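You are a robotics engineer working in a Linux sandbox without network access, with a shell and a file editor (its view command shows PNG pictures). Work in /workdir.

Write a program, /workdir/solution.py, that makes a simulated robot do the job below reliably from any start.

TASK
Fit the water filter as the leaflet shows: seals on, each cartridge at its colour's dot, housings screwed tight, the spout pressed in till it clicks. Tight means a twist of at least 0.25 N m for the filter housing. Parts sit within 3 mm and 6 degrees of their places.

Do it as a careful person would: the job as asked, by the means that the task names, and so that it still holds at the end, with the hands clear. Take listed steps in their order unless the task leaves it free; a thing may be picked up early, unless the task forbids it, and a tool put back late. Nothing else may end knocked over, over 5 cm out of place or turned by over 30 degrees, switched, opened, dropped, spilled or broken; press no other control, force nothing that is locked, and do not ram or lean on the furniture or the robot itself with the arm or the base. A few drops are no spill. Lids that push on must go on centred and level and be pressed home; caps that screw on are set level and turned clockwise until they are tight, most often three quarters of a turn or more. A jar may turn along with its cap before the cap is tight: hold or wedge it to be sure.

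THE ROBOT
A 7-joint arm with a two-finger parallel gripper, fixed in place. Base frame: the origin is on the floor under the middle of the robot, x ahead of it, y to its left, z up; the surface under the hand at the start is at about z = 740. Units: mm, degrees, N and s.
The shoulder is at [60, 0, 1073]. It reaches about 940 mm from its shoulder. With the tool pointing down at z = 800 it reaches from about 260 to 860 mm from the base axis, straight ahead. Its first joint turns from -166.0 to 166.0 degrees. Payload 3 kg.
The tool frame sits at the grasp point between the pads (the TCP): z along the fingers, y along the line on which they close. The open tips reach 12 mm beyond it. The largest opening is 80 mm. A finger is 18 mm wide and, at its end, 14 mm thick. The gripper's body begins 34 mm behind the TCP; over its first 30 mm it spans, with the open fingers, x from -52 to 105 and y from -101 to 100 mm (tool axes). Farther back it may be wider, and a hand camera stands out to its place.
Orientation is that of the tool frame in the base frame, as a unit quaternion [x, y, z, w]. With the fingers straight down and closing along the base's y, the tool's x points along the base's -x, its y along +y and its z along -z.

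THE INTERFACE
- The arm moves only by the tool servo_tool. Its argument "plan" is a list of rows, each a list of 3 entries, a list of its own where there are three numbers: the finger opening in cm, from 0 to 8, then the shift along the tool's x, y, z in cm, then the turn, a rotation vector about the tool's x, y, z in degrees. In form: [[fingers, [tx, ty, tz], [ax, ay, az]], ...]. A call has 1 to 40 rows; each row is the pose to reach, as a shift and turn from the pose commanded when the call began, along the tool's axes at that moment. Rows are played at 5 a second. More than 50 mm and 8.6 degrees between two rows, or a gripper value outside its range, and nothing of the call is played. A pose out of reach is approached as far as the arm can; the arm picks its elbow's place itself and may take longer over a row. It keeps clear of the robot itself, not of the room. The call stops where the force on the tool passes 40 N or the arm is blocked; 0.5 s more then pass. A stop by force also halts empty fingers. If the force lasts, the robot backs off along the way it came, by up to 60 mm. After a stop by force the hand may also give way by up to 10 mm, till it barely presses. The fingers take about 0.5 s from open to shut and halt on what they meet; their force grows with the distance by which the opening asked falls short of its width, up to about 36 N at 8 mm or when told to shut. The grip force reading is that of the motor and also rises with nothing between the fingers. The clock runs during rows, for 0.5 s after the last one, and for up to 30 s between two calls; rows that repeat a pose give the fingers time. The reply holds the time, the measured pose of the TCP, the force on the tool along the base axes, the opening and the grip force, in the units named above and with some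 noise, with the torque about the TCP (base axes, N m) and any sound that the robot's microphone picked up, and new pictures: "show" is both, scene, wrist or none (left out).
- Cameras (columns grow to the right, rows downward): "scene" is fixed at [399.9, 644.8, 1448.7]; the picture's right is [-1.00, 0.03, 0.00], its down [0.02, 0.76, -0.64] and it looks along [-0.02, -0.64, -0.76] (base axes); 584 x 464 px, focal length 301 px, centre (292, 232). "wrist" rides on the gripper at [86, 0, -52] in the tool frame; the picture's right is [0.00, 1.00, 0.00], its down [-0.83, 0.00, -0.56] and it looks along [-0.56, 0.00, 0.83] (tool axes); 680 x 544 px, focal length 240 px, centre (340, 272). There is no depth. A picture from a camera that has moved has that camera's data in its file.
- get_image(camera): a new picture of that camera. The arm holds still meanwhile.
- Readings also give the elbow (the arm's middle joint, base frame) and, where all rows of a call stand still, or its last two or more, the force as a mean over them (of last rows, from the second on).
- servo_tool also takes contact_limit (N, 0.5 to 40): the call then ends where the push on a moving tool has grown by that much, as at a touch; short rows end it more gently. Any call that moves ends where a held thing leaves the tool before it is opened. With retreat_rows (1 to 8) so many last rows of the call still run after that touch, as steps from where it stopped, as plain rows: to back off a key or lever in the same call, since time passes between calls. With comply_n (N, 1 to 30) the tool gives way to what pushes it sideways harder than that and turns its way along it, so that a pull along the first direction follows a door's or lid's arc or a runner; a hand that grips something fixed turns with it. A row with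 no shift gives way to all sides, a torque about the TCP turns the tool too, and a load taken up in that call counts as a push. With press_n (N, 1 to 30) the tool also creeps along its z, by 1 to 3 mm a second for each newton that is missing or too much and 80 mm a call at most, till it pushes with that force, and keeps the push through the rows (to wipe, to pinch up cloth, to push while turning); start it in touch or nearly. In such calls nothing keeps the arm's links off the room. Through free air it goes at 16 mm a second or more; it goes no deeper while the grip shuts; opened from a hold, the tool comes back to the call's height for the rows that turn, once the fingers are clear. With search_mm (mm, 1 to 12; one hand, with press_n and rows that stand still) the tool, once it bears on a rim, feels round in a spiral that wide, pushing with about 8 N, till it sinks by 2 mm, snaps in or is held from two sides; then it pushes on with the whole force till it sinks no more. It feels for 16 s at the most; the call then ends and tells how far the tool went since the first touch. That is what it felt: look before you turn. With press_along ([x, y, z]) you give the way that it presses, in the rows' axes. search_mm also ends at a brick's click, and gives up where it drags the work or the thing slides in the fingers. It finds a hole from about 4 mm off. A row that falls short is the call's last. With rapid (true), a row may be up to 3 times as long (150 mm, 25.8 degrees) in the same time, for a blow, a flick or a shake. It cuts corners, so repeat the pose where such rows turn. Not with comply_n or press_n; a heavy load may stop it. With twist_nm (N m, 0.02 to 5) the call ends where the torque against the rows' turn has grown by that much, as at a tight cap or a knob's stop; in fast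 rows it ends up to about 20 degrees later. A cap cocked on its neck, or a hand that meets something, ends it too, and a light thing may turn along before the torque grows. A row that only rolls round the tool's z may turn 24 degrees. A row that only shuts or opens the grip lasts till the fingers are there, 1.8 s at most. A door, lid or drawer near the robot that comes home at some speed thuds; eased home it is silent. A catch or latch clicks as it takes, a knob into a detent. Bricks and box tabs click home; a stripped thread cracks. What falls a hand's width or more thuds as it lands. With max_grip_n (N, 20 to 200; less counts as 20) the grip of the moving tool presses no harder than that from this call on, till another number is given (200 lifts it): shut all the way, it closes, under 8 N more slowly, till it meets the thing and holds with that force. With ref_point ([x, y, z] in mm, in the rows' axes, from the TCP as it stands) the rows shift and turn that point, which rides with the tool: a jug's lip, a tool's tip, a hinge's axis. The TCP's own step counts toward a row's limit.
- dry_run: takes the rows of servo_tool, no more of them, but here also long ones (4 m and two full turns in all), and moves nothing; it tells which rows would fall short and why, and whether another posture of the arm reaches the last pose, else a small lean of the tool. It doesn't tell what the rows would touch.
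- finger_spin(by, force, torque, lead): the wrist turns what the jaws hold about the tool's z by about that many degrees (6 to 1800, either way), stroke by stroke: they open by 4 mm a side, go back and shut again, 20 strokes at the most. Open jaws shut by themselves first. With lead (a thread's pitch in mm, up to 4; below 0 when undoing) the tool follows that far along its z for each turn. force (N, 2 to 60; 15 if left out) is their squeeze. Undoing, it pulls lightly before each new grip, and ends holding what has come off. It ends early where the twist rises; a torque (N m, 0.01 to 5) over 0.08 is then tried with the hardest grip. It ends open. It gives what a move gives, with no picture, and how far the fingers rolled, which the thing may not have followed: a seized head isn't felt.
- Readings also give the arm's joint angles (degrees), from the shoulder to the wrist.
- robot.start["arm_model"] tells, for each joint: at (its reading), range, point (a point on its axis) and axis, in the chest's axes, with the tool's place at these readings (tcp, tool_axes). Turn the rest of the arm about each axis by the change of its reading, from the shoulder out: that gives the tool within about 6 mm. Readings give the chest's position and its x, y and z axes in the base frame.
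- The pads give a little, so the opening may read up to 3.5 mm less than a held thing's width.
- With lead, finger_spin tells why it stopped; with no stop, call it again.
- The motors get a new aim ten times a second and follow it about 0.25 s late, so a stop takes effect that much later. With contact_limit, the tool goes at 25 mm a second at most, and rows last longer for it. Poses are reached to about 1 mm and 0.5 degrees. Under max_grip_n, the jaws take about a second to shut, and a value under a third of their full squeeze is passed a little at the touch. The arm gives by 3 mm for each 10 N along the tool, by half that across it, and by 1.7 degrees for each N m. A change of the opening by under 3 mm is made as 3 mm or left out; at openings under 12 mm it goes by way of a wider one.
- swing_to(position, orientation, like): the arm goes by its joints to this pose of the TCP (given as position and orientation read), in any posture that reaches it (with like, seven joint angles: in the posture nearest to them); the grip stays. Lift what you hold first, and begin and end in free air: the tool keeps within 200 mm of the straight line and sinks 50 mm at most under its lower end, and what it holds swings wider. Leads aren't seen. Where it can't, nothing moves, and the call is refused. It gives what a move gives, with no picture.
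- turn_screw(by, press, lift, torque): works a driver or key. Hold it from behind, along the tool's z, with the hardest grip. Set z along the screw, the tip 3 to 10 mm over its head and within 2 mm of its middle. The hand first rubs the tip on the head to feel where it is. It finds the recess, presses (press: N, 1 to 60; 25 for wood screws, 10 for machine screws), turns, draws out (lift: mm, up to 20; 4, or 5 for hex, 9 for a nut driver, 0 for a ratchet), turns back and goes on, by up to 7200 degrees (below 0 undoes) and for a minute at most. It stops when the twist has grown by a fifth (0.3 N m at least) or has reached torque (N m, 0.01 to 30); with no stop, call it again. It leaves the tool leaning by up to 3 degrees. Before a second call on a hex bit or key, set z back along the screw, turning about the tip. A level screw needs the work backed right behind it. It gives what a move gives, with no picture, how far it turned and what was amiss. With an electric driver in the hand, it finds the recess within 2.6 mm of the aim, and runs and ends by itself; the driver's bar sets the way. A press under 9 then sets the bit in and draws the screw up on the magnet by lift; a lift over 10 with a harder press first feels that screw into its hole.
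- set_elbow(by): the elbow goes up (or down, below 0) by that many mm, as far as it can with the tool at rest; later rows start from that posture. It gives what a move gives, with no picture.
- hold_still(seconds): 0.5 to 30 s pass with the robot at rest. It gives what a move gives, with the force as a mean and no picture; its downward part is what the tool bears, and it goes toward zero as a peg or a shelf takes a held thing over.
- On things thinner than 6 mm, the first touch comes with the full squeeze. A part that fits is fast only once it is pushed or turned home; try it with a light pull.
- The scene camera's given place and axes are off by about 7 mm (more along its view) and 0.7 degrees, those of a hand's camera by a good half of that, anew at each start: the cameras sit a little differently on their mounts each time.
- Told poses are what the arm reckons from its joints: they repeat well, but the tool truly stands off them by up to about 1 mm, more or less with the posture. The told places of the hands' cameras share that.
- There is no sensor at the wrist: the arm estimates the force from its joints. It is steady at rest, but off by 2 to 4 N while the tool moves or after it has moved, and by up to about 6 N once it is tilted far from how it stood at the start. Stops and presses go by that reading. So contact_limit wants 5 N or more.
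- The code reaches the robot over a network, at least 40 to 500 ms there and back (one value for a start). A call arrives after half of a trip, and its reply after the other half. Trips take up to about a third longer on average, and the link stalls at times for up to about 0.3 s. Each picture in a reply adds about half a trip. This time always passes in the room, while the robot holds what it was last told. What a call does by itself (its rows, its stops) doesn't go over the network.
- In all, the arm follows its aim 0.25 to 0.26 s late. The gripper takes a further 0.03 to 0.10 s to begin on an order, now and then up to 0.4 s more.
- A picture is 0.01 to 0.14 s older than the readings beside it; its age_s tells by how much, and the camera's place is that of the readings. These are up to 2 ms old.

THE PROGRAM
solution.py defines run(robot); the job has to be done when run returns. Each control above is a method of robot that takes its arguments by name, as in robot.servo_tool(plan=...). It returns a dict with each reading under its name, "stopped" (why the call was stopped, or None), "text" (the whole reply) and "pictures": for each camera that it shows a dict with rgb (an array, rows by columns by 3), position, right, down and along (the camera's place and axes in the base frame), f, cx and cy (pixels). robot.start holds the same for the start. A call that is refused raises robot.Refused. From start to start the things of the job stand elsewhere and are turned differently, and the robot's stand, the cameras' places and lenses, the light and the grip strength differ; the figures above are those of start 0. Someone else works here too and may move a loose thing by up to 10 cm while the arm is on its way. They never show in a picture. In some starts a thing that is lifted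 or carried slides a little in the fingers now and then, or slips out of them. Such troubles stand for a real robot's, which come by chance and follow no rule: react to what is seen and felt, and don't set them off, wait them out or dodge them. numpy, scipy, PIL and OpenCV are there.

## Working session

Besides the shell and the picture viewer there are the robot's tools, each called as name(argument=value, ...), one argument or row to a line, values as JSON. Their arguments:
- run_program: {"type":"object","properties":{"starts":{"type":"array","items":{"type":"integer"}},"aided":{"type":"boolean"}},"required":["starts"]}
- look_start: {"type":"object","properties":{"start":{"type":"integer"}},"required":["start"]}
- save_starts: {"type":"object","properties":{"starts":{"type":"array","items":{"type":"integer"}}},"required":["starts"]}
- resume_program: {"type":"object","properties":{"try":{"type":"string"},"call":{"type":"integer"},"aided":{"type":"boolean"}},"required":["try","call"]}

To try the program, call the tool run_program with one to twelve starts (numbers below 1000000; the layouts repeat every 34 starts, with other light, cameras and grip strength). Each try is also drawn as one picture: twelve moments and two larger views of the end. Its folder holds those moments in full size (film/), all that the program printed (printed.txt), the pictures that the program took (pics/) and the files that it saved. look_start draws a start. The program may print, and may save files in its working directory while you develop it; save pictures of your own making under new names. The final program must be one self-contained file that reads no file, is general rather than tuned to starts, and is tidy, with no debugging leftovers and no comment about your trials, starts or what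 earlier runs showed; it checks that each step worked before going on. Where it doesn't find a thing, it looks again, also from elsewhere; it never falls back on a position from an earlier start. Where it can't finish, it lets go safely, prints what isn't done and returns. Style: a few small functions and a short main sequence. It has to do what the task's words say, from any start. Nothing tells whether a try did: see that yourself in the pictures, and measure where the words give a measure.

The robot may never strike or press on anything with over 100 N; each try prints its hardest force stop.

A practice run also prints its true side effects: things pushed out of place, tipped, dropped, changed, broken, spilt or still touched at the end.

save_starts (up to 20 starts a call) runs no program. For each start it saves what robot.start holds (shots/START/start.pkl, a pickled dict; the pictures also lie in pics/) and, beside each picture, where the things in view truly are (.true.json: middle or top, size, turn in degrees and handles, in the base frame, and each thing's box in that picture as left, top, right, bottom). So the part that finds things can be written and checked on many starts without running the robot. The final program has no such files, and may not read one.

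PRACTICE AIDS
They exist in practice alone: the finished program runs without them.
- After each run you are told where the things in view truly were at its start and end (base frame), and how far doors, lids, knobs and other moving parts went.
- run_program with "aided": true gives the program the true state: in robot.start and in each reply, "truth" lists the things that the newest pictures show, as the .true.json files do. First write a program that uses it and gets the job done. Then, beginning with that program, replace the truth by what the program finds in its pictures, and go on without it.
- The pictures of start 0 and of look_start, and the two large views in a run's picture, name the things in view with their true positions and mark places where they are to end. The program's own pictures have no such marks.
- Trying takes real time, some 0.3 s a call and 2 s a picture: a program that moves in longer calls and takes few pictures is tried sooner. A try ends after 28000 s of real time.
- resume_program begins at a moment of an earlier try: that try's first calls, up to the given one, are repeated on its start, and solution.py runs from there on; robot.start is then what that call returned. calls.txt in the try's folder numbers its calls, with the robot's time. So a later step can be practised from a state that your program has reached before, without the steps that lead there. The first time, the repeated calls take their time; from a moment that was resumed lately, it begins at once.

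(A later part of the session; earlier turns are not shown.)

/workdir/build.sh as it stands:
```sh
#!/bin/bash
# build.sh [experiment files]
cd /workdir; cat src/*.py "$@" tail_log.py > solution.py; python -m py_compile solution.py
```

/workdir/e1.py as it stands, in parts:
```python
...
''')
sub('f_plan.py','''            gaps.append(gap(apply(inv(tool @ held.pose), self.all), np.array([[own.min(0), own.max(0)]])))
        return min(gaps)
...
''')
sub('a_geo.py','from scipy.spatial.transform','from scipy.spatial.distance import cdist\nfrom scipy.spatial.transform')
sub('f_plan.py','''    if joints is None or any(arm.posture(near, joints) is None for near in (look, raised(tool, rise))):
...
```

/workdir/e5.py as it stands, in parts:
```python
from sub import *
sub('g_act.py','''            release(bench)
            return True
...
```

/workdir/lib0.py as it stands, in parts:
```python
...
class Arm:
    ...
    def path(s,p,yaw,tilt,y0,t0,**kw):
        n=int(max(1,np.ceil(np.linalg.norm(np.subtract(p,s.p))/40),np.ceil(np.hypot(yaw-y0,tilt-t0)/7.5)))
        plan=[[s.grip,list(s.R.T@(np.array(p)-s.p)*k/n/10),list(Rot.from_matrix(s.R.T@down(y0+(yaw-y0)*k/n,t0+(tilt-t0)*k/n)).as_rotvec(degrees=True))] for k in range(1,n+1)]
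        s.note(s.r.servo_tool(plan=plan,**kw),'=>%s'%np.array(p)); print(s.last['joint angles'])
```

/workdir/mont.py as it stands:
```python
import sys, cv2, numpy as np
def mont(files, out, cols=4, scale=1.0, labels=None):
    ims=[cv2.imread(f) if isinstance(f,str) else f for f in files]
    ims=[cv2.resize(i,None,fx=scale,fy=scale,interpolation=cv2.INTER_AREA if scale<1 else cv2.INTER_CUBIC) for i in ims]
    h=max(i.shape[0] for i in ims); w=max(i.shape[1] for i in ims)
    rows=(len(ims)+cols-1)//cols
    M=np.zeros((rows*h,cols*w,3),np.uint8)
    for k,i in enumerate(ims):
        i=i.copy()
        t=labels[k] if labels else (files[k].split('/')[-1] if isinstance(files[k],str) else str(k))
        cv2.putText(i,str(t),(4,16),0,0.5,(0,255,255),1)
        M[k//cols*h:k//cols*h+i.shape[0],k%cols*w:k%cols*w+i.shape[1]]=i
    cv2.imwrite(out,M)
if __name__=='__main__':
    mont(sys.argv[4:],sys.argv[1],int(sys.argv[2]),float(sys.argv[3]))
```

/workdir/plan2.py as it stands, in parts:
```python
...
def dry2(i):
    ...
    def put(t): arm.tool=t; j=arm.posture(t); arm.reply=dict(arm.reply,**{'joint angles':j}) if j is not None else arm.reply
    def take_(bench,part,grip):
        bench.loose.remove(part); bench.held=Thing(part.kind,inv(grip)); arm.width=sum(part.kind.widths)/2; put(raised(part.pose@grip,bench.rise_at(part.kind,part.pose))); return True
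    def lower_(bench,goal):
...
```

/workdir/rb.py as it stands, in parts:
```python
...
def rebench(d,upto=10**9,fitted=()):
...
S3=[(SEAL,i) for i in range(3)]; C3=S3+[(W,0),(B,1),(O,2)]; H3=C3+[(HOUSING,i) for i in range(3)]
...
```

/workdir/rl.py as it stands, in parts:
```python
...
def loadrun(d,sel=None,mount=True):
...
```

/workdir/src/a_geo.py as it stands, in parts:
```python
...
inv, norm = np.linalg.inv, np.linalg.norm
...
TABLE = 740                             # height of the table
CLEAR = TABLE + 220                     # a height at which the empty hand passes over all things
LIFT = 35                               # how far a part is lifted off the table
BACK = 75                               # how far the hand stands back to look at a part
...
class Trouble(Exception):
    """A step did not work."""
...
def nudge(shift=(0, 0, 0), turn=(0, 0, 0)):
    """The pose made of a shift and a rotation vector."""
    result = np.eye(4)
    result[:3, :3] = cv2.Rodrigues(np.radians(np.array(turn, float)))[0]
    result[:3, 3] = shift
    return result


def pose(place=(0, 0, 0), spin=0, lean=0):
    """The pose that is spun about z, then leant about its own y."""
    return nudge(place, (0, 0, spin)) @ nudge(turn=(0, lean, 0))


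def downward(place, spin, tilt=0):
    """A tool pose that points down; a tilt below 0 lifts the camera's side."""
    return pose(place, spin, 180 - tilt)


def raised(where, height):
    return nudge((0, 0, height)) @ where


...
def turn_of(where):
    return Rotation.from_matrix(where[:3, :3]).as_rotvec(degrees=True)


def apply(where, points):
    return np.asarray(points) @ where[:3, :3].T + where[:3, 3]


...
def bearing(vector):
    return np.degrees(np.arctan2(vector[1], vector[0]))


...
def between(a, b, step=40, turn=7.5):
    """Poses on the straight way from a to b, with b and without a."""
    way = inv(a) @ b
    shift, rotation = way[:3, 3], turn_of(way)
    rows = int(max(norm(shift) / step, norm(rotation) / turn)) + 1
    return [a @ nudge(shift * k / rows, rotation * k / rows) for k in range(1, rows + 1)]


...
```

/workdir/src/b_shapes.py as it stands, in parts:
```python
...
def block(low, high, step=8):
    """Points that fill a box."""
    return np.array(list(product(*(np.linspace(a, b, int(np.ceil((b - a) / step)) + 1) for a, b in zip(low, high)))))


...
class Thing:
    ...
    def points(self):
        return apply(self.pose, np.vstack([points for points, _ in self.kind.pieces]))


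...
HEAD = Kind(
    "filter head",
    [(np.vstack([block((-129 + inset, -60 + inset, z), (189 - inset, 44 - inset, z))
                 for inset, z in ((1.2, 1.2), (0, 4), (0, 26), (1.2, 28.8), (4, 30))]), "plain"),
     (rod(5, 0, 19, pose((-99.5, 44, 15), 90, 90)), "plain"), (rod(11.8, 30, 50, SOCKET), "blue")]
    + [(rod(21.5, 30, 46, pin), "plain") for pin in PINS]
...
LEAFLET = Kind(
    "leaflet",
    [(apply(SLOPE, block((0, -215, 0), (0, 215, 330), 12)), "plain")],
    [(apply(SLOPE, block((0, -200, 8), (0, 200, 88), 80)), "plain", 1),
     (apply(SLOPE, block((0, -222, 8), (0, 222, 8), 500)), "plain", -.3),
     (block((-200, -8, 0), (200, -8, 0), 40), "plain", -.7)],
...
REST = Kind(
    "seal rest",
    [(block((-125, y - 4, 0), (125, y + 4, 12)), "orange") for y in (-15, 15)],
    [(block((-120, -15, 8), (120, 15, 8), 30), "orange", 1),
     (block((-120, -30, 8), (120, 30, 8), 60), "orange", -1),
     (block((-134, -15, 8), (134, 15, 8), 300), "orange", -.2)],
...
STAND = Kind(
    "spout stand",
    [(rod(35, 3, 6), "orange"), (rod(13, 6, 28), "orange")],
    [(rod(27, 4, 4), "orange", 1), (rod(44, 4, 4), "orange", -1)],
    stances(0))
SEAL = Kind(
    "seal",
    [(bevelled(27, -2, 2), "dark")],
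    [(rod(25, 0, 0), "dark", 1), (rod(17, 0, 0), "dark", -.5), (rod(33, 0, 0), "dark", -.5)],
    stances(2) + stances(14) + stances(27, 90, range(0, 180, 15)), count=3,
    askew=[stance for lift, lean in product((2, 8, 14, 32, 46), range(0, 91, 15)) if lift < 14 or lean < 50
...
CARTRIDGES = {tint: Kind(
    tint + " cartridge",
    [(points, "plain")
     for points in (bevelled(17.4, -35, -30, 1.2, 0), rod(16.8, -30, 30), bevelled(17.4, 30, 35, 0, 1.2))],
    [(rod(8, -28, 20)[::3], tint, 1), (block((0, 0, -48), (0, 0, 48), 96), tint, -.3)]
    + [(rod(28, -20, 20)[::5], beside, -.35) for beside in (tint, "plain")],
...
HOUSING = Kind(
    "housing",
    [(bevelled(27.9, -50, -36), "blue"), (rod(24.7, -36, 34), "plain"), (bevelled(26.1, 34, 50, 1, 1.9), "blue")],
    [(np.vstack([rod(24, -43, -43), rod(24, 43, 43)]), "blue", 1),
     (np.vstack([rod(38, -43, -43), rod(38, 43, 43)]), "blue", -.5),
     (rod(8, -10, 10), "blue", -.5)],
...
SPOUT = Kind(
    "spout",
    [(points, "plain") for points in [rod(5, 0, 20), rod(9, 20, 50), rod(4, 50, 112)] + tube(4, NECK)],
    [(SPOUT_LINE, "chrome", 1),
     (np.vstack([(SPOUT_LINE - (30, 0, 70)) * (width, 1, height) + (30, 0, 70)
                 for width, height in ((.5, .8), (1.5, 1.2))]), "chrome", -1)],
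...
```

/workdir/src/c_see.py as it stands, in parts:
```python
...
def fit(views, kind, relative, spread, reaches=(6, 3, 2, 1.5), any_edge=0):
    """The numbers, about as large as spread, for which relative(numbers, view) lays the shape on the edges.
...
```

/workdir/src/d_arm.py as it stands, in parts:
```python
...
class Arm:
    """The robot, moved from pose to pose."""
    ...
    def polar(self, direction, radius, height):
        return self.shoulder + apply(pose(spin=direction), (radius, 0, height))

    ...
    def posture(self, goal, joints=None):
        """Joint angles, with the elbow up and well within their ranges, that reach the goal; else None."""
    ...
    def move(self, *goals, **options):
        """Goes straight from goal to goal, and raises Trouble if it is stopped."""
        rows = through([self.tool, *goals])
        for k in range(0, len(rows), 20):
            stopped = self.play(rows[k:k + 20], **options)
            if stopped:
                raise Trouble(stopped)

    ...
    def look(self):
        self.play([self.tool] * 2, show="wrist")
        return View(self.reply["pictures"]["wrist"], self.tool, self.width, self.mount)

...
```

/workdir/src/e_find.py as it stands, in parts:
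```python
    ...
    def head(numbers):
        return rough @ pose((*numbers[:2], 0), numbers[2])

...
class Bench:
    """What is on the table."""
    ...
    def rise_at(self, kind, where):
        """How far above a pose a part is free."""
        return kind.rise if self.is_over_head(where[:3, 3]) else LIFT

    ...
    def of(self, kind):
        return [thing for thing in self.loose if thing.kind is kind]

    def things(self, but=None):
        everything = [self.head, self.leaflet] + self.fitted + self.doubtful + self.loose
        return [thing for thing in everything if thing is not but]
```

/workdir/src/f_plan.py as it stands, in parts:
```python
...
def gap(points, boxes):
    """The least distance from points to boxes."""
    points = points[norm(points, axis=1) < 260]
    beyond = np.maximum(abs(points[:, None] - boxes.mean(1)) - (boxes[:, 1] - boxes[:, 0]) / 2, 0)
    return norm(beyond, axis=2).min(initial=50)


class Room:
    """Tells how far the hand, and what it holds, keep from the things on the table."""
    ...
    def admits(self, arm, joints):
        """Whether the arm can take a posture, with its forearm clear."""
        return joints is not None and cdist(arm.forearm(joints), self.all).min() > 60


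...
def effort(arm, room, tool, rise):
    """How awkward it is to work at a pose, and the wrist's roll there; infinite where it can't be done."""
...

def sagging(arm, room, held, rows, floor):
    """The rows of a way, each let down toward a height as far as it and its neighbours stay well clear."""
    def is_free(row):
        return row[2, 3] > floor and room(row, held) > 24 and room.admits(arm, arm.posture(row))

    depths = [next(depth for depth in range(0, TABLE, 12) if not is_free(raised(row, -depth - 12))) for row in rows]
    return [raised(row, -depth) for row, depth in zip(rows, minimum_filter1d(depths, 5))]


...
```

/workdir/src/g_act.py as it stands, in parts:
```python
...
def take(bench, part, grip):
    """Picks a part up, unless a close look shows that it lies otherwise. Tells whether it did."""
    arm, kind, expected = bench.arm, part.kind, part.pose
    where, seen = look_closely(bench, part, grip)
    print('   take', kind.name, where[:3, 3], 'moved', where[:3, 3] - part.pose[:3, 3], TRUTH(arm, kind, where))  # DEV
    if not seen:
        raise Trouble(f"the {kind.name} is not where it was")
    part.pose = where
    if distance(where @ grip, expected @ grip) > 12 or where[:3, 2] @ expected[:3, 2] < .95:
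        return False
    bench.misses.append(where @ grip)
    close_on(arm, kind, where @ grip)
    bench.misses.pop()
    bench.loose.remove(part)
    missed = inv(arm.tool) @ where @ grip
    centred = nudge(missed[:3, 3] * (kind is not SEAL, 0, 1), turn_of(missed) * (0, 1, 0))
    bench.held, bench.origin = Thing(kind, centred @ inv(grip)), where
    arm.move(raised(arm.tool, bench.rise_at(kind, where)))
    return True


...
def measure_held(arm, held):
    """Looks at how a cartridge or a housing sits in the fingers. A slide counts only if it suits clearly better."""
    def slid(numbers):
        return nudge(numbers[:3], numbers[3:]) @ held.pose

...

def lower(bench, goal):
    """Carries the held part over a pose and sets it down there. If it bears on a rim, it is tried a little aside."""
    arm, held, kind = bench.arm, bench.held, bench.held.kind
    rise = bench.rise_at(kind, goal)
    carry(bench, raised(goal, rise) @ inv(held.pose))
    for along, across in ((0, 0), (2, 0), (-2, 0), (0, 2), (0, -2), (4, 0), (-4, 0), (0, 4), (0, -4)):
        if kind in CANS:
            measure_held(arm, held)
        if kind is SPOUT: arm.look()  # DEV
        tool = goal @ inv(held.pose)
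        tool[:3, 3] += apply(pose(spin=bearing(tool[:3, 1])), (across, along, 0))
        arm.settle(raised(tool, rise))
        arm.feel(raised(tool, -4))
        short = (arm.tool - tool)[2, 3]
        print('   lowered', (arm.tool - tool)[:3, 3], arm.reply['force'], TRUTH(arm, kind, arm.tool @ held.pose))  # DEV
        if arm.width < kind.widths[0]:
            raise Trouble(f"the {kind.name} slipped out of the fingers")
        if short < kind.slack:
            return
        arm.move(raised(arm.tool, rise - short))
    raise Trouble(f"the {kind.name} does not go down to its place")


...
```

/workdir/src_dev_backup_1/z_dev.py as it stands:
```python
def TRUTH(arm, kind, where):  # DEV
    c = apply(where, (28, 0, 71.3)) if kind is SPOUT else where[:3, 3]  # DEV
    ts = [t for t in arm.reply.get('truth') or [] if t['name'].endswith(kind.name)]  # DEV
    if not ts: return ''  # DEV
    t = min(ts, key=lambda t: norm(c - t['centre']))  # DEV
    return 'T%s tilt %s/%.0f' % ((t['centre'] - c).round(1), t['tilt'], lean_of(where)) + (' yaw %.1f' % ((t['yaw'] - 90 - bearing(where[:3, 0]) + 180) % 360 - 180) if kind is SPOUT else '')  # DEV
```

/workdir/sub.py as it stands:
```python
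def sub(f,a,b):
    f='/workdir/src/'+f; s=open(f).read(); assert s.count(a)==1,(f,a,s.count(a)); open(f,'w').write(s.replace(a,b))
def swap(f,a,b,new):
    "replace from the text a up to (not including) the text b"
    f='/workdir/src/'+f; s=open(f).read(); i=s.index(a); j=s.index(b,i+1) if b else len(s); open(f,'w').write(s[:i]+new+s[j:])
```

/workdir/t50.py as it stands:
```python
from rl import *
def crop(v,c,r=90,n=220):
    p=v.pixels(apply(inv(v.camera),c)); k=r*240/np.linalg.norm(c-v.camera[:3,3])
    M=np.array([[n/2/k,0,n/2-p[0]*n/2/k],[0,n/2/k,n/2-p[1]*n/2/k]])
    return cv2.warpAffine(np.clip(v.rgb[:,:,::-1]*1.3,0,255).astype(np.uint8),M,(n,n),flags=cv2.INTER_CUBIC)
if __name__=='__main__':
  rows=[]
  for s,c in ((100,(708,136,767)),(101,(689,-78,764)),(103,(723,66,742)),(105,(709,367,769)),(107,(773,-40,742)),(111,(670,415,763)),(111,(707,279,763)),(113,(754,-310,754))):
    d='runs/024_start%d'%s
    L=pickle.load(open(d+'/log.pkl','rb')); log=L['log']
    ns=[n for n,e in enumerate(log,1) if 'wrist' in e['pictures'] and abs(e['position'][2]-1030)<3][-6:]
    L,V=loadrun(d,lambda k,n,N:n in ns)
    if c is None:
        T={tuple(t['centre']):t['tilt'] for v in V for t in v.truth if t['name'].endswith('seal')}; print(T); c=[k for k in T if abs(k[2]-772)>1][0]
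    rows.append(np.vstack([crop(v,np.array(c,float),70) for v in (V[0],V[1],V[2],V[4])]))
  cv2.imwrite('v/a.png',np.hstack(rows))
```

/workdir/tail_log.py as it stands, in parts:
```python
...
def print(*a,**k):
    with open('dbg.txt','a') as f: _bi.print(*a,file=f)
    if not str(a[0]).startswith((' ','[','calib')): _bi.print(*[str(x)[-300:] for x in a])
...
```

```bash
cd /workdir && f(){ grep -v 'spout in' | cut -c1-${1:-250}| sed 's/stopped in row/row/; s/the force on the tool changed by as much.*/touch/; s/; the commanded.*//; s/(the readings.*//'; }; for s in 169 170 172; do echo == $s; grep -B3 -A2 'passed its limit' runs/038_start$s/dbg.txt | f 160; done; echo == 162; grep -m1 -B4 -A5 'A try failed' runs/038_start162/dbg.txt | f 300; echo == 165; grep -B5 -A3 'A try failed' runs/038_start165/dbg.txt | f 330; echo == 166;  grep -B5 -A3 'A try failed' runs/038_start166/dbg.txt | f 330
```

```text
== 169
   held [-1.54  0.48  0.25 -0.02  0.49  0.15] 0.64 0.62 
   #337 servo_tool [637.5 -94.8 869.4] 52.8 row 12: touch
   lowered [ 0.9   0.67 -0.74] [2.6, -0.4, -0.4] 
   #339 finger_spin [637.8 -94.8 864. ] 52.8 the force on the tool passed its limit at 40 N 
   #340 finger_spin [637.6 -94.  864.1] 67.3 the twist at the wrist rose to the torque asked for 
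   inspect housing [0.14 0.13 0.09] 0.4 0.91 
== 170
   take housing [710.46 -88.89 767.2 ] moved [ 0.14 -0.42  0.  ] 
   carry [(3, '62 62 62 63 63 63 63'), (7, '62 63 63 63 63 63 63 63 63')]
   held [-0.37 -0.31  0.42  0.   -0.12  0.23] 0.95 0.98 
   #216 servo_tool [ 557.1 -173.7  768.5] 55.0 row 10: the force on the tool passed its limit at 40 N 
   lowered [ 0.02 -0.55 -0.23] [1.5, -2.2, 0.7] 
   choose hou 54 36/0/66 54/0/121
== 172
   take housing [ 419.67 -446.47  790.  ] moved [-0.11 -0.72  0.  ] 
   carry [(32, '126 127 129 166 167 217 218 218 219'), (34, '123 135 136 148 160 172 172 160 159 219 219')]
   held [-0.11  0.36 -0.08  0.38  0.23 -0.16] 0.75 0.76 
   #312 servo_tool [ 691.6 -210.6  869.7] 52.1 row 12: the force on the tool passed its limit at 40 N 
   lowered [ 0.   -0.56 -0.01] [1.4, -1.1, 2.7] 
   #314 finger_spin [ 691.9 -210.2  864.7] 66.7 the twist at the wrist rose to the torque asked for 
== 162
   support 0.59
   take black cartridge [750.51 539.96 775.  ] moved [1.04 0.62 0.  ] 
   carry [(22, '105 97 103 98 95 141 141 142 145 150 97 104'), (28, '105 100 96 94 152 151 151 152 105 95 97 99 102 104 93 93')]
   #100 servo_tool [750.2 540.1 838. ] 0.0 row 1: the held thing left the tool
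A try failed: row 1: the held thing left the tool
   loose [('sea', -29, 122, 0, 0), ('spo', 157, 93, 0, 0), ('sea', -108, 129, 14, 2), ('hou', 194, -206, 27, 91), ('hou', 370, 48, 27, 91), ('hou', 263, 22, 50, 0), ('whi', -375, -115, 35, 0), ('bla', -244, 111, 18, 90), ('ora', -172, -122, 35, 0), ('spo', 157, 93, 7, 1)]
[141] seal
   inspect seal [-0.17  0.18  1.3 ] 3.5 0.19 
== 165
   #150 servo_tool [ 662.8 -144.4  831.1] 52.8 row 10: touch
   lowered [-0.45  0.57 -0.04] [0.5, -1.5, 0.0] 
   choose hou 57 46/0/294 45/0/111
   support 0.19
   take housing [ 499.83 -309.98  767.2 ] moved [-2.25  0.54  0.  ] 
A try failed: the housing is not where it was
   loose [('sea', -34, 122, 0, 0), ('spo', 163, 121, 0, 0), ('hou', 505, -119, 27, 91), ('hou', 336, 24, 50, 0), ('hou', 482, 12, 50, 0), ('whi', -330, 91, 35, 0), ('bla', -222, 88, 35, 0), ('ora', -189, -186, 35, 0), ('spo', 163, 121, 7, 1)]
--
   lowered [ 0.62 -0.79 20.56] [0.4, 0.2, 3.0] 
   held [-0.35 -0.14 -0.13  0.66  0.19  0.44] 0.37 0.51 
   #299 servo_tool [637.  275.4 867.3] 34.8 row 2: touch
   lowered [-0.35 -0.26 21.37] [1.6, -0.1, 1.0] 
   held [ 0.2  -0.03  0.05  0.4   0.81  0.2 ] 0.39 0.39 
A try failed: the white cartridge has slid far in the fingers
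   carry [(26, '195 197 198 114 102 101 100 99'), (24, '195 193 192 144 108 109 98 99 99 99')]
   held [  1.27   1.28   0.24  -0.07 -10.44  -0.12] 0.2 0.82 
   #311 servo_tool [730.5 520.8 799.9] 34.8 row 10: touch
--
[402] housing
   inspect housing [ 0.19 -0.48  5.76] 1.0 0.17 
   choose hou 0 0/0/41 0/0/42
   support 0.0
   take housing [ 651.78 -292.28  790.  ] moved [0. 0. 0.] 
A try failed: the housing is not where it was
   loose [('sea', -35, 122, 0, 0), ('spo', 163, 121, 0, 0), ('hou', 383, -23, 50, 0), ('hou', 491, -155, 50, 0), ('spo', 163, 121, 7, 1)]
== 166
   inspect housing [ 0.33 -0.63  0.54] 0.7 0.77 
[265] housing
   choose hou 0 0/0/57 0/0/53
   support 0.81
   take housing [449.01 428.68 790.  ] moved [-1.49 -0.06  0.  ] 
A try failed: the grip on the housing reads 0.0 mm
   loose [('sea', -39, 102, 0, 0), ('spo', 164, 105, 0, 0), ('hou', 329, -175, 27, 91), ('hou', 308, 47, 50, 0), ('spo', 164, 105, 7, 1)]
```

```bash
cd /workdir && export OMP_NUM_THREADS=1 OPENBLAS_NUM_THREADS=1 && cat > t94.py <<'E'
from rb import *
P=builtins.print
for d,k,fit_ in (('runs/038_start162',B,S3+[(W,0),(O,2)]),('runs/036_start2',W,[(B,1),(O,2)])):
    b=rebench(d,fitted=fit_); arm=b.arm; part=b.of(k)[0]
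    P('radius',norm((part.pose[:3,3]-arm.shoulder)[:2]).round(),'yaw',(bearing(part.pose[:3,2])-arm.bearing(part.pose)+90)%180-90, 'leaf',apply(inv(b.leaflet.pose),part.pose[:3,3]).round())
    res=[]
    for end,opening in ((0,62),(1,80)):
      room=Room(b.things(but=part),opening)
      for flip,skew,tilt,roll,along,up in product((0,180),(0,-15,15,-25,25) if not end else (0,),(-60,-52,-45,-38,-30,30,38,45,52,60),(0,-10,10),(-20,0,20) if not end else (0,),(0,5)):
        tool=downward(apply(part.pose,(0,0,along))+(0,0,up),bearing(part.pose[:3,2])+flip+skew+90*end,tilt)@nudge(turn=(roll,0,0))
        if apply(inv(pose(spin=arm.bearing(tool))),tool[:3,2])[0]<.3: continue
        c=effort(arm,room,tool,35)[0]
        if c<np.inf: res.append((round(c),end,skew,tilt,roll,along,up,round(bearing(tool[:3,2])-arm.bearing(tool)+180)%360-180,arm.posture(tool).round()))
    P(len(res))
    for e in (0,1):
        for r in [r for r in sorted(res,key=lambda r:r[0]) if r[1]==e][:6]: P(r)
    for r in [r for r in sorted(res,key=lambda r:r[0]) if r[2]==0 and r[1]==0][:3]: P('noskew',r)
for tilt in (0,15,30,45,55,65):
    P(tilt,[max([0]+[r for r in range(700,1050,5) if arm.posture(downward(arm.polar(30,r,760),30+180+yaw,-tilt)) is not None]) for yaw in (-60,-45,-30,-15,0,15,30,45,60)])
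E
timeout 560 python t94.py | grep -v '^   ' | cut -c1-200
```

```text
radius 903.0 yaw 49.122912175751026 leaf [-308.  -68.   16.]
0
radius 872.0 yaw 42.609542846096474 leaf [-326. -171.   18.]
12
(24, 0, 15, -38, -10, 20, 5, 43, array([-8., 79.,  9., 44., 36., 35., 92.]))
(51, 0, -25, -30, -10, 20, 5, -1, array([  -1.,   75.,   -0.,   55.,   -1.,   19., -195.]))
(54, 0, 15, -45, -10, 20, 5, 45, array([-10.,  79.,  11.,  46.,  47.,  35.,  82.]))
(58, 0, 15, -30, -10, 20, 5, 39, array([ -7.,  81.,   6.,  40.,  25.,  39., 102.]))
(60, 0, -25, -30, -10, 0, 5, -2, array([  -0.,   81.,   -0.,   43.,   -2.,   24., -193.]))
(66, 0, -25, -38, -10, 0, 5, 2, array([  -2.,   79.,    2.,   51.,    0.,   11., -196.]))
(30, 1, 0, -38, 10, 0, 5, -31, array([   4.,   83.,   -8.,   40.,  -31.,   29., -106.]))
(57, 1, 0, -45, 10, 0, 5, -33, array([  5.,  82., -11.,  43., -44.,  26., -94.]))
0 [795, 795, 795, 795, 795, 795, 0, 0, 0]
15 [815, 825, 835, 840, 840, 840, 0, 0, 815]
30 [830, 850, 860, 870, 870, 870, 0, 0, 830]
45 [835, 860, 875, 880, 885, 820, 715, 0, 835]
55 [835, 865, 875, 880, 880, 855, 745, 0, 835]
65 [835, 865, 875, 0, 0, 0, 0, 0, 835]
```

```bash
cd /workdir && export OMP_NUM_THREADS=1 OPENBLAS_NUM_THREADS=1 && cat > t95.py <<'E'
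from rb import *
import os
P=builtins.print
def save(b): return dict(head=b.head.pose,leaf=b.leaflet.pose,edges=b.edges,loose=[(t.kind.name,t.pose) for t in b.loose],fitted=[(t.kind.name,t.pose) for t in b.fitted],start=pickle.load(open(b.dir+'/log.pkl','rb'))['start'])
def load(D):
    K={k.name:k for k in (REST,STAND,SEAL,HOUSING,SPOUT,*CARTRIDGES.values())}
    class R: start=D['start']
    b=Bench.__new__(Bench); b.arm=Arm(R); b.head=Thing(HEAD,D['head']); b.leaflet=Thing(LEAFLET,D['leaf']); b.edges=D['edges']
    b.loose=[Thing(K[n],w) for n,w in D['loose']]; b.fitted=[Thing(K[n],w) for n,w in D['fitted']]; b.held=None; b.misses=[]; b.doubtful=[]; b.mishap=True; return b
if not os.path.exists('far.pkl'):
    out=[]
    for d,k,fit_ in (('runs/038_start162',B,S3+[(W,0),(O,2)]),('runs/036_start2',W,[(B,1),(O,2)])):
        b=rebench(d,fitted=fit_); b.dir=d; out.append(save(b))
    pickle.dump(out,open('far.pkl','wb'))
FAR=[load(D) for D in pickle.load(open('far.pkl','rb'))]
if __name__=='__main__':
  for b,k in zip(FAR,(B,W)):
    arm=b.arm; part=b.of(k)[0]; points, before, after = part.points(), Room(b.things(), 0), Room(b.things(but=part), 0)
    direction=min(bearing(part.pose[:3, 2])+np.array([90,270]),key=lambda d:np.cos(np.radians(d-arm.bearing(part.pose))))
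    way = pose(spin=direction)[:3, 0]; res=[]
    for tilt,yaw,spin,height,shift in product((30,40,50),(-30,-15,0,15,30),(0,180,90,270),(8,16,24),(-30,0,30)):
        attitude=downward((0,0,0),arm.bearing(part.pose)+180+yaw,-tilt)@pose(spin=spin)
        spot = part.points().mean(0) + shift * part.pose[:3, 2] - 12 * attitude[:3, 2]
        spot[2] = TABLE + height - apply(attitude, block((-9, -14, 12), (9, 14, 12), 30))[:, 2].min()
        poke=nudge(spot)@attitude
        line = [nudge(-way * back) @ poke for back in range(-30, 100, 3)]
        gaps = [gap(apply(inv(tool), points), after.boxes) for tool in line]
        first = next((line[k] for k in range(np.argmin(gaps), len(line)) if gaps[k] > 4), None)
        if first is None or before(first)<3: continue
        res.append((round(norm((first[:3,3]-arm.shoulder)[:2])),tilt,yaw,spin,height,shift,round(min(gaps),1),arm.posture(first) is not None,effort(arm,before,first,40)[0]))
    P(len(res)); [P(r) for r in sorted(res,key=lambda r:(not r[-2],r[0]))[:8]]
E
timeout 560 python t95.py | grep -v '^   ' | cut -c1-200
```

```text
115
(900, 40, -30, 0, 24, -30, np.float64(0.0), False, inf)
(902, 30, -30, 0, 24, -30, np.float64(0.0), False, inf)
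(902, 30, -30, 180, 24, -30, np.float64(0.0), False, inf)
(902, 30, 30, 270, 24, -30, np.float64(0.0), False, inf)
(904, 30, -15, 0, 24, -30, np.float64(0.0), False, inf)
(904, 30, -15, 180, 24, -30, np.float64(0.0), False, inf)
(904, 40, -15, 0, 24, -30, np.float64(0.0), False, inf)
(906, 30, 0, 0, 24, -30, np.float64(0.0), False, inf)
165
(868, 30, -30, 0, 24, 30, np.float64(0.0), True, np.float64(68.30127481808464))
(868, 30, -30, 180, 24, 30, np.float64(0.0), True, np.float64(68.30561098834953))
(868, 30, 15, 90, 24, 30, np.float64(0.0), True, np.float64(64.63666292263018))
(868, 30, 15, 270, 24, 30, np.float64(0.0), True, np.float64(64.5768160759585))
(869, 40, -30, 0, 24, 30, np.float64(0.0), True, np.float64(55.496622978294724))
(870, 30, -15, 0, 24, 30, np.float64(0.0), True, np.float64(59.33747089521428))
(870, 30, -15, 180, 24, 30, np.float64(0.0), True, np.float64(59.387994333482055))
(870, 30, 0, 0, 24, 30, np.float64(0.0), True, np.float64(60.75402642085223))
```

```bash
cd /workdir && export OMP_NUM_THREADS=1 OPENBLAS_NUM_THREADS=1 && grep -n -B8 -m1 'slid far' runs/038_start165/dbg.txt | cut -c1-150 | head -5; cat > t96.py <<'E'
from rl import *
L,V=loadrun('runs/038_start165',lambda k,n,N:290<=n<=312)
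print([(v.n,v.tool[:3,3].round().tolist()) for v in V])
ims=[v.rgb.astype(np.uint8)[60:480,140:540] for v in V][:5]
cv2.imwrite('o.png',cv2.cvtColor(np.hstack(ims),cv2.COLOR_RGB2BGR))
E
python t96.py; tail -1 dbg.txt | cut -c1-400
```

```text
93-   lowered [-0.34  0.07 21.42] [0.3, 1.4, 2.3] 
94-   held [-0.11 -1.04  0.04 -0.2  -0.19 -0.08] 0.34 0.45 
95-   #293 servo_tool [639.9 271.8 866.5] 34.8 stopped in row 2: the force on the tool changed by as much as was asked; the commanded pos 
96-   lowered [ 0.62 -0.79 20.56] [0.4, 0.2, 3.0] 
97-   held [-0.35 -0.14 -0.13  0.66  0.19  0.44] 0.37 0.51 
[(295, [640.0, 272.0, 881.0]), (301, [637.0, 276.0, 881.0]), (302, [637.0, 276.0, 881.0]), (307, [731.0, 519.0, 835.0])]tail: cannot open 'dbg.txt' for reading: No such file or directory
```

View /workdir/o.png

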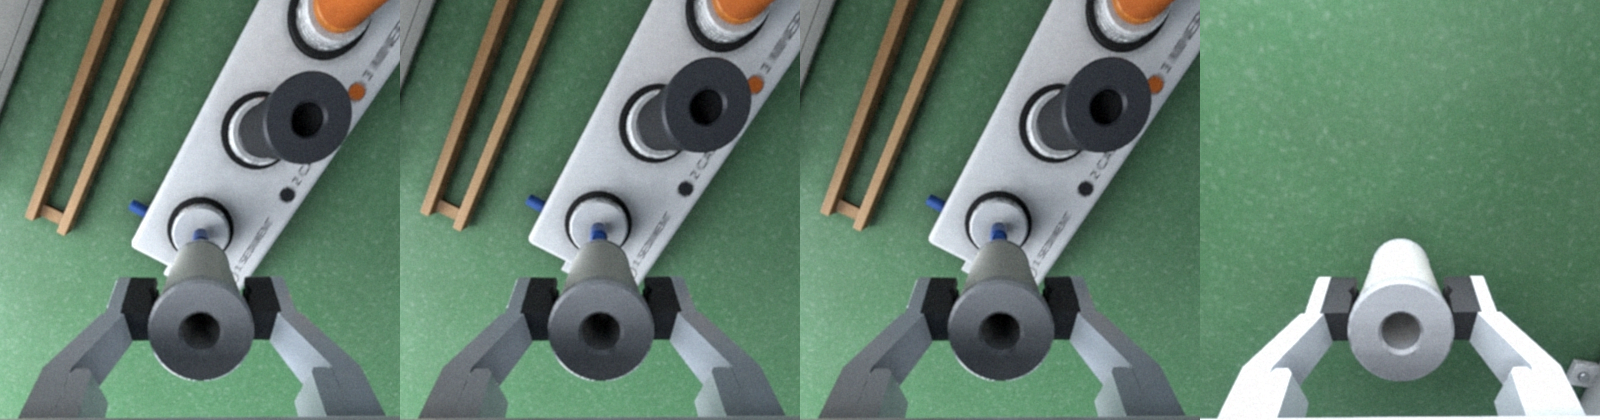

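```bash
cd /workdir && export OMP_NUM_THREADS=1 OPENBLAS_NUM_THREADS=1 && python - <<'E'
from sub import *
swap('g_act.py','    def slid(numbers)','def lower','''    def attempt(play, *reaches, pivot=0):
        def slid(numbers):
            return nudge(numbers[:3], numbers[3:] + (0, pivot, 0)) @ held.pose

        numbers, support = fit(views, held.kind, lambda x, view: inv(view.camera) @ view.tool @ slid(x),
                               np.array([play, .7, play, .7, play, 1]), (*reaches, 4, 2, 1.5), any_edge=.3)
        return support, slid(numbers)

    views = [arm.look()]
    near = attempt(1)
    far = max([attempt(6, 12, 7), attempt(6, 30, 30, 20, 12, 7), *(attempt(4, 7, pivot=by) for by in (-18, -9, 9, 18))],
              key=lambda found: found[0])
    if max(near[0], far[0]) < .45:
        raise Trouble(f"the {held.kind.name} has slid far in the fingers")
    old = held.pose  # DEV
    held.pose = (far if far[0] > max(.55, near[0] + .1) else near)[1]
    print('   held', (held.pose - old)[:3, 3], turn_of(held.pose @ inv(old)), round(near[0], 2), round(far[0], 2), TRUTH(arm, held.kind, arm.tool @ held.pose))  # DEV


''')
E
./build.sh; cat > t97.py <<'E'
from rl import *
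import builtins,glob,io,contextlib
from multiprocessing import Pool
def old(views,held):
    def slid(numbers): return nudge(numbers[:3], numbers[3:]) @ held.pose
    def attempt(play, *reaches):
        return fit(views, held.kind, lambda x, view: inv(view.camera) @ view.tool @ slid(x), np.array([play, .7, play, .7, play, 1]), (*reaches, 4, 2, 1.5), any_edge=.3)
    near = attempt(1); far = max(attempt(6, 12, 7), attempt(6, 30, 30, 20, 12, 7), key=lambda found: found[1])
    return slid((far if far[1] > max(.55, near[1] + .1) else near)[0])
def job(d):
    log=pickle.load(open(d+'/log.pkl','rb'))['log']; out=[]; n0=0
    ok=[n for n,e in enumerate(log,1) if 'wrist' in e['pictures'] and (33<e['width']<36 or 51<e['width']<53.5) and e['position'][2]>860]
    L,V=loadrun(d,lambda k,n,N:n in ok)
    for v in V:
        kind=HOUSING if v.opening>45 else CARTRIDGES['white']
        held=Thing(kind,inv(v.tool)@nudge(v.tool[:3,3]-(0,0,39 if kind is HOUSING else 25)))
        a=old([v],held)
        class A: look=lambda:v; reply={}; tool=v.tool
        f=io.StringIO()
        try:
            with contextlib.redirect_stdout(f): measure_held(A,held)
        except Trouble: out.append('%s %d trouble'%(d[-3:],v.n)); continue
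        n0+=1; e=norm(apply(a,(0,0,-35))-apply(held.pose,(0,0,-35)))
        if e>1: out.append('%s %d %s diff %.1f %s'%(d[-3:],v.n,kind.name[:3],e,f.getvalue().strip()))
    return n0,out
with Pool(2) as p:
    R=p.map(job,sorted(glob.glob('runs/03[378]_start*')))
builtins.print(sum(r[0] for r in R)); [builtins.print(o) for r in R for o in r[1]]
E
timeout 560 python t97.py | cut -c1-200
```

```text
310
140 255 trouble
140 259 trouble
141 244 trouble
153 388 trouble
153 392 trouble
157 276 trouble
157 280 trouble
158 201 trouble
158 222 trouble
165 289 whi diff 11.3 held [-4.59 -0.95 -1.66] [  0.04 -10.95   0.03] 0.27 0.71
165 295 whi diff 10.9 held [-4.89 -0.41 -1.81] [ 0.28 -9.5   0.3 ] 0.36 0.65
165 301 whi diff 11.5 held [-4.6  -0.39 -1.45] [ -0.38 -10.04  -0.39] 0.38 0.65
165 302 whi diff 11.7 held [-4.73 -0.14 -1.59] [-0.02 -9.67 -0.01] 0.37 0.74
172 246 trouble
```

```bash
cd /workdir && export OMP_NUM_THREADS=1 OPENBLAS_NUM_THREADS=1 && python - <<'E'
from sub import *
sub('f_plan.py','''def sagging(arm''','''def lifting(bench, rise):
    """Poses that take a part up and, if there is room, in from the end of the reach, where a fall would lose it."""
    arm, room = bench.arm, Room(bench.things(), bench.arm.width)
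    up = raised(arm.tool, rise)
    beyond = norm((up[:3, 3] - arm.shoulder)[:2]) - REACH
    for pull, aside in product((beyond, beyond / 2), (0, 30, -30)) if beyond > 0 else ():
        rows = between(up, nudge(apply(pose(spin=arm.bearing(up) + aside), (-pull, 0, 0))) @ up, 15)
        if all(room(row, bench.held) > 12 and room.admits(arm, arm.posture(row)) for row in rows):
            return up, rows[-1]
    return [up]


def sagging(arm''')
sub('a_geo.py','''LIFT = 35 ''','''REACH = 780                             # from the shoulder's axis, up to which a part can be taken as it lies
LIFT = 35 ''')
sub('g_act.py','arm.move(raised(arm.tool, bench.rise_at(kind, where)))','arm.move(*lifting(bench, bench.rise_at(kind, where)))')
E
./build.sh; python - <<'E'
s=open('/workdir/plan2.py').read()
s=s.replace("put(raised(part.pose@grip,bench.rise_at(part.kind,part.pose))); return True","""put(part.pose@grip); r0=norm((arm.tool[:3,3]-arm.shoulder)[:2]); put(lifting(bench,bench.rise_at(part.kind,part.pose))[-1]); r1=norm((arm.tool[:3,3]-arm.shoulder)[:2])
        if r0>780: out.append('far %s %d -> %d'%(part.kind.name[:3],r0,r1))
        return True""")
open('/workdir/plan2.py','w').write(s)
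E
(timeout 1500 python plan2.py > plan2.out 2>&1 &) ; sleep 575; grep -c == plan2.out
```

```text
21
```

```bash
cd /workdir && sleep 170; grep -c == plan2.out; grep '!!\|Error' plan2.out; awk '/==/{l=$2} /^far/{printf "%s:%s %s>%s; ", l,$2,$3,$5}' plan2.out; echo; awk '/==/{l=$2} /len/{ if (($5<10 && $1!~/^@0\//) || $7>12 || $9>0) print l, $0}' plan2.out | head
```

```text
28
2:sea 796>779; 2:whi 785>780; 2:bla 854>780; 3:bla 828>780; 4:spo 805>779; 7:bla 782>780; 9:sea 814>780; 9:bla 783>780; 11:sea 796>780; 11:bla 794>780; 13:sea 823>780; 13:whi 895>797; 13:bla 876>780; 14:bla 829>780; 16:whi 812>780; 17:whi 818>779; 23:sea 808>780; 23:bla 852>779; 25:bla 815>780; 25:sea 827>779; 26:bla 877>794; 26:sea 824>780; 26:whi 852>780; 27:sea 784>779; 27:bla 814>780; 
13    @82/83 len 279 clear 15 jump 14 unreach 0
```

```bash
cd /workdir && sleep 120; grep -c == plan2.out; grep '!!\|Error' plan2.out
```

```text
34
```

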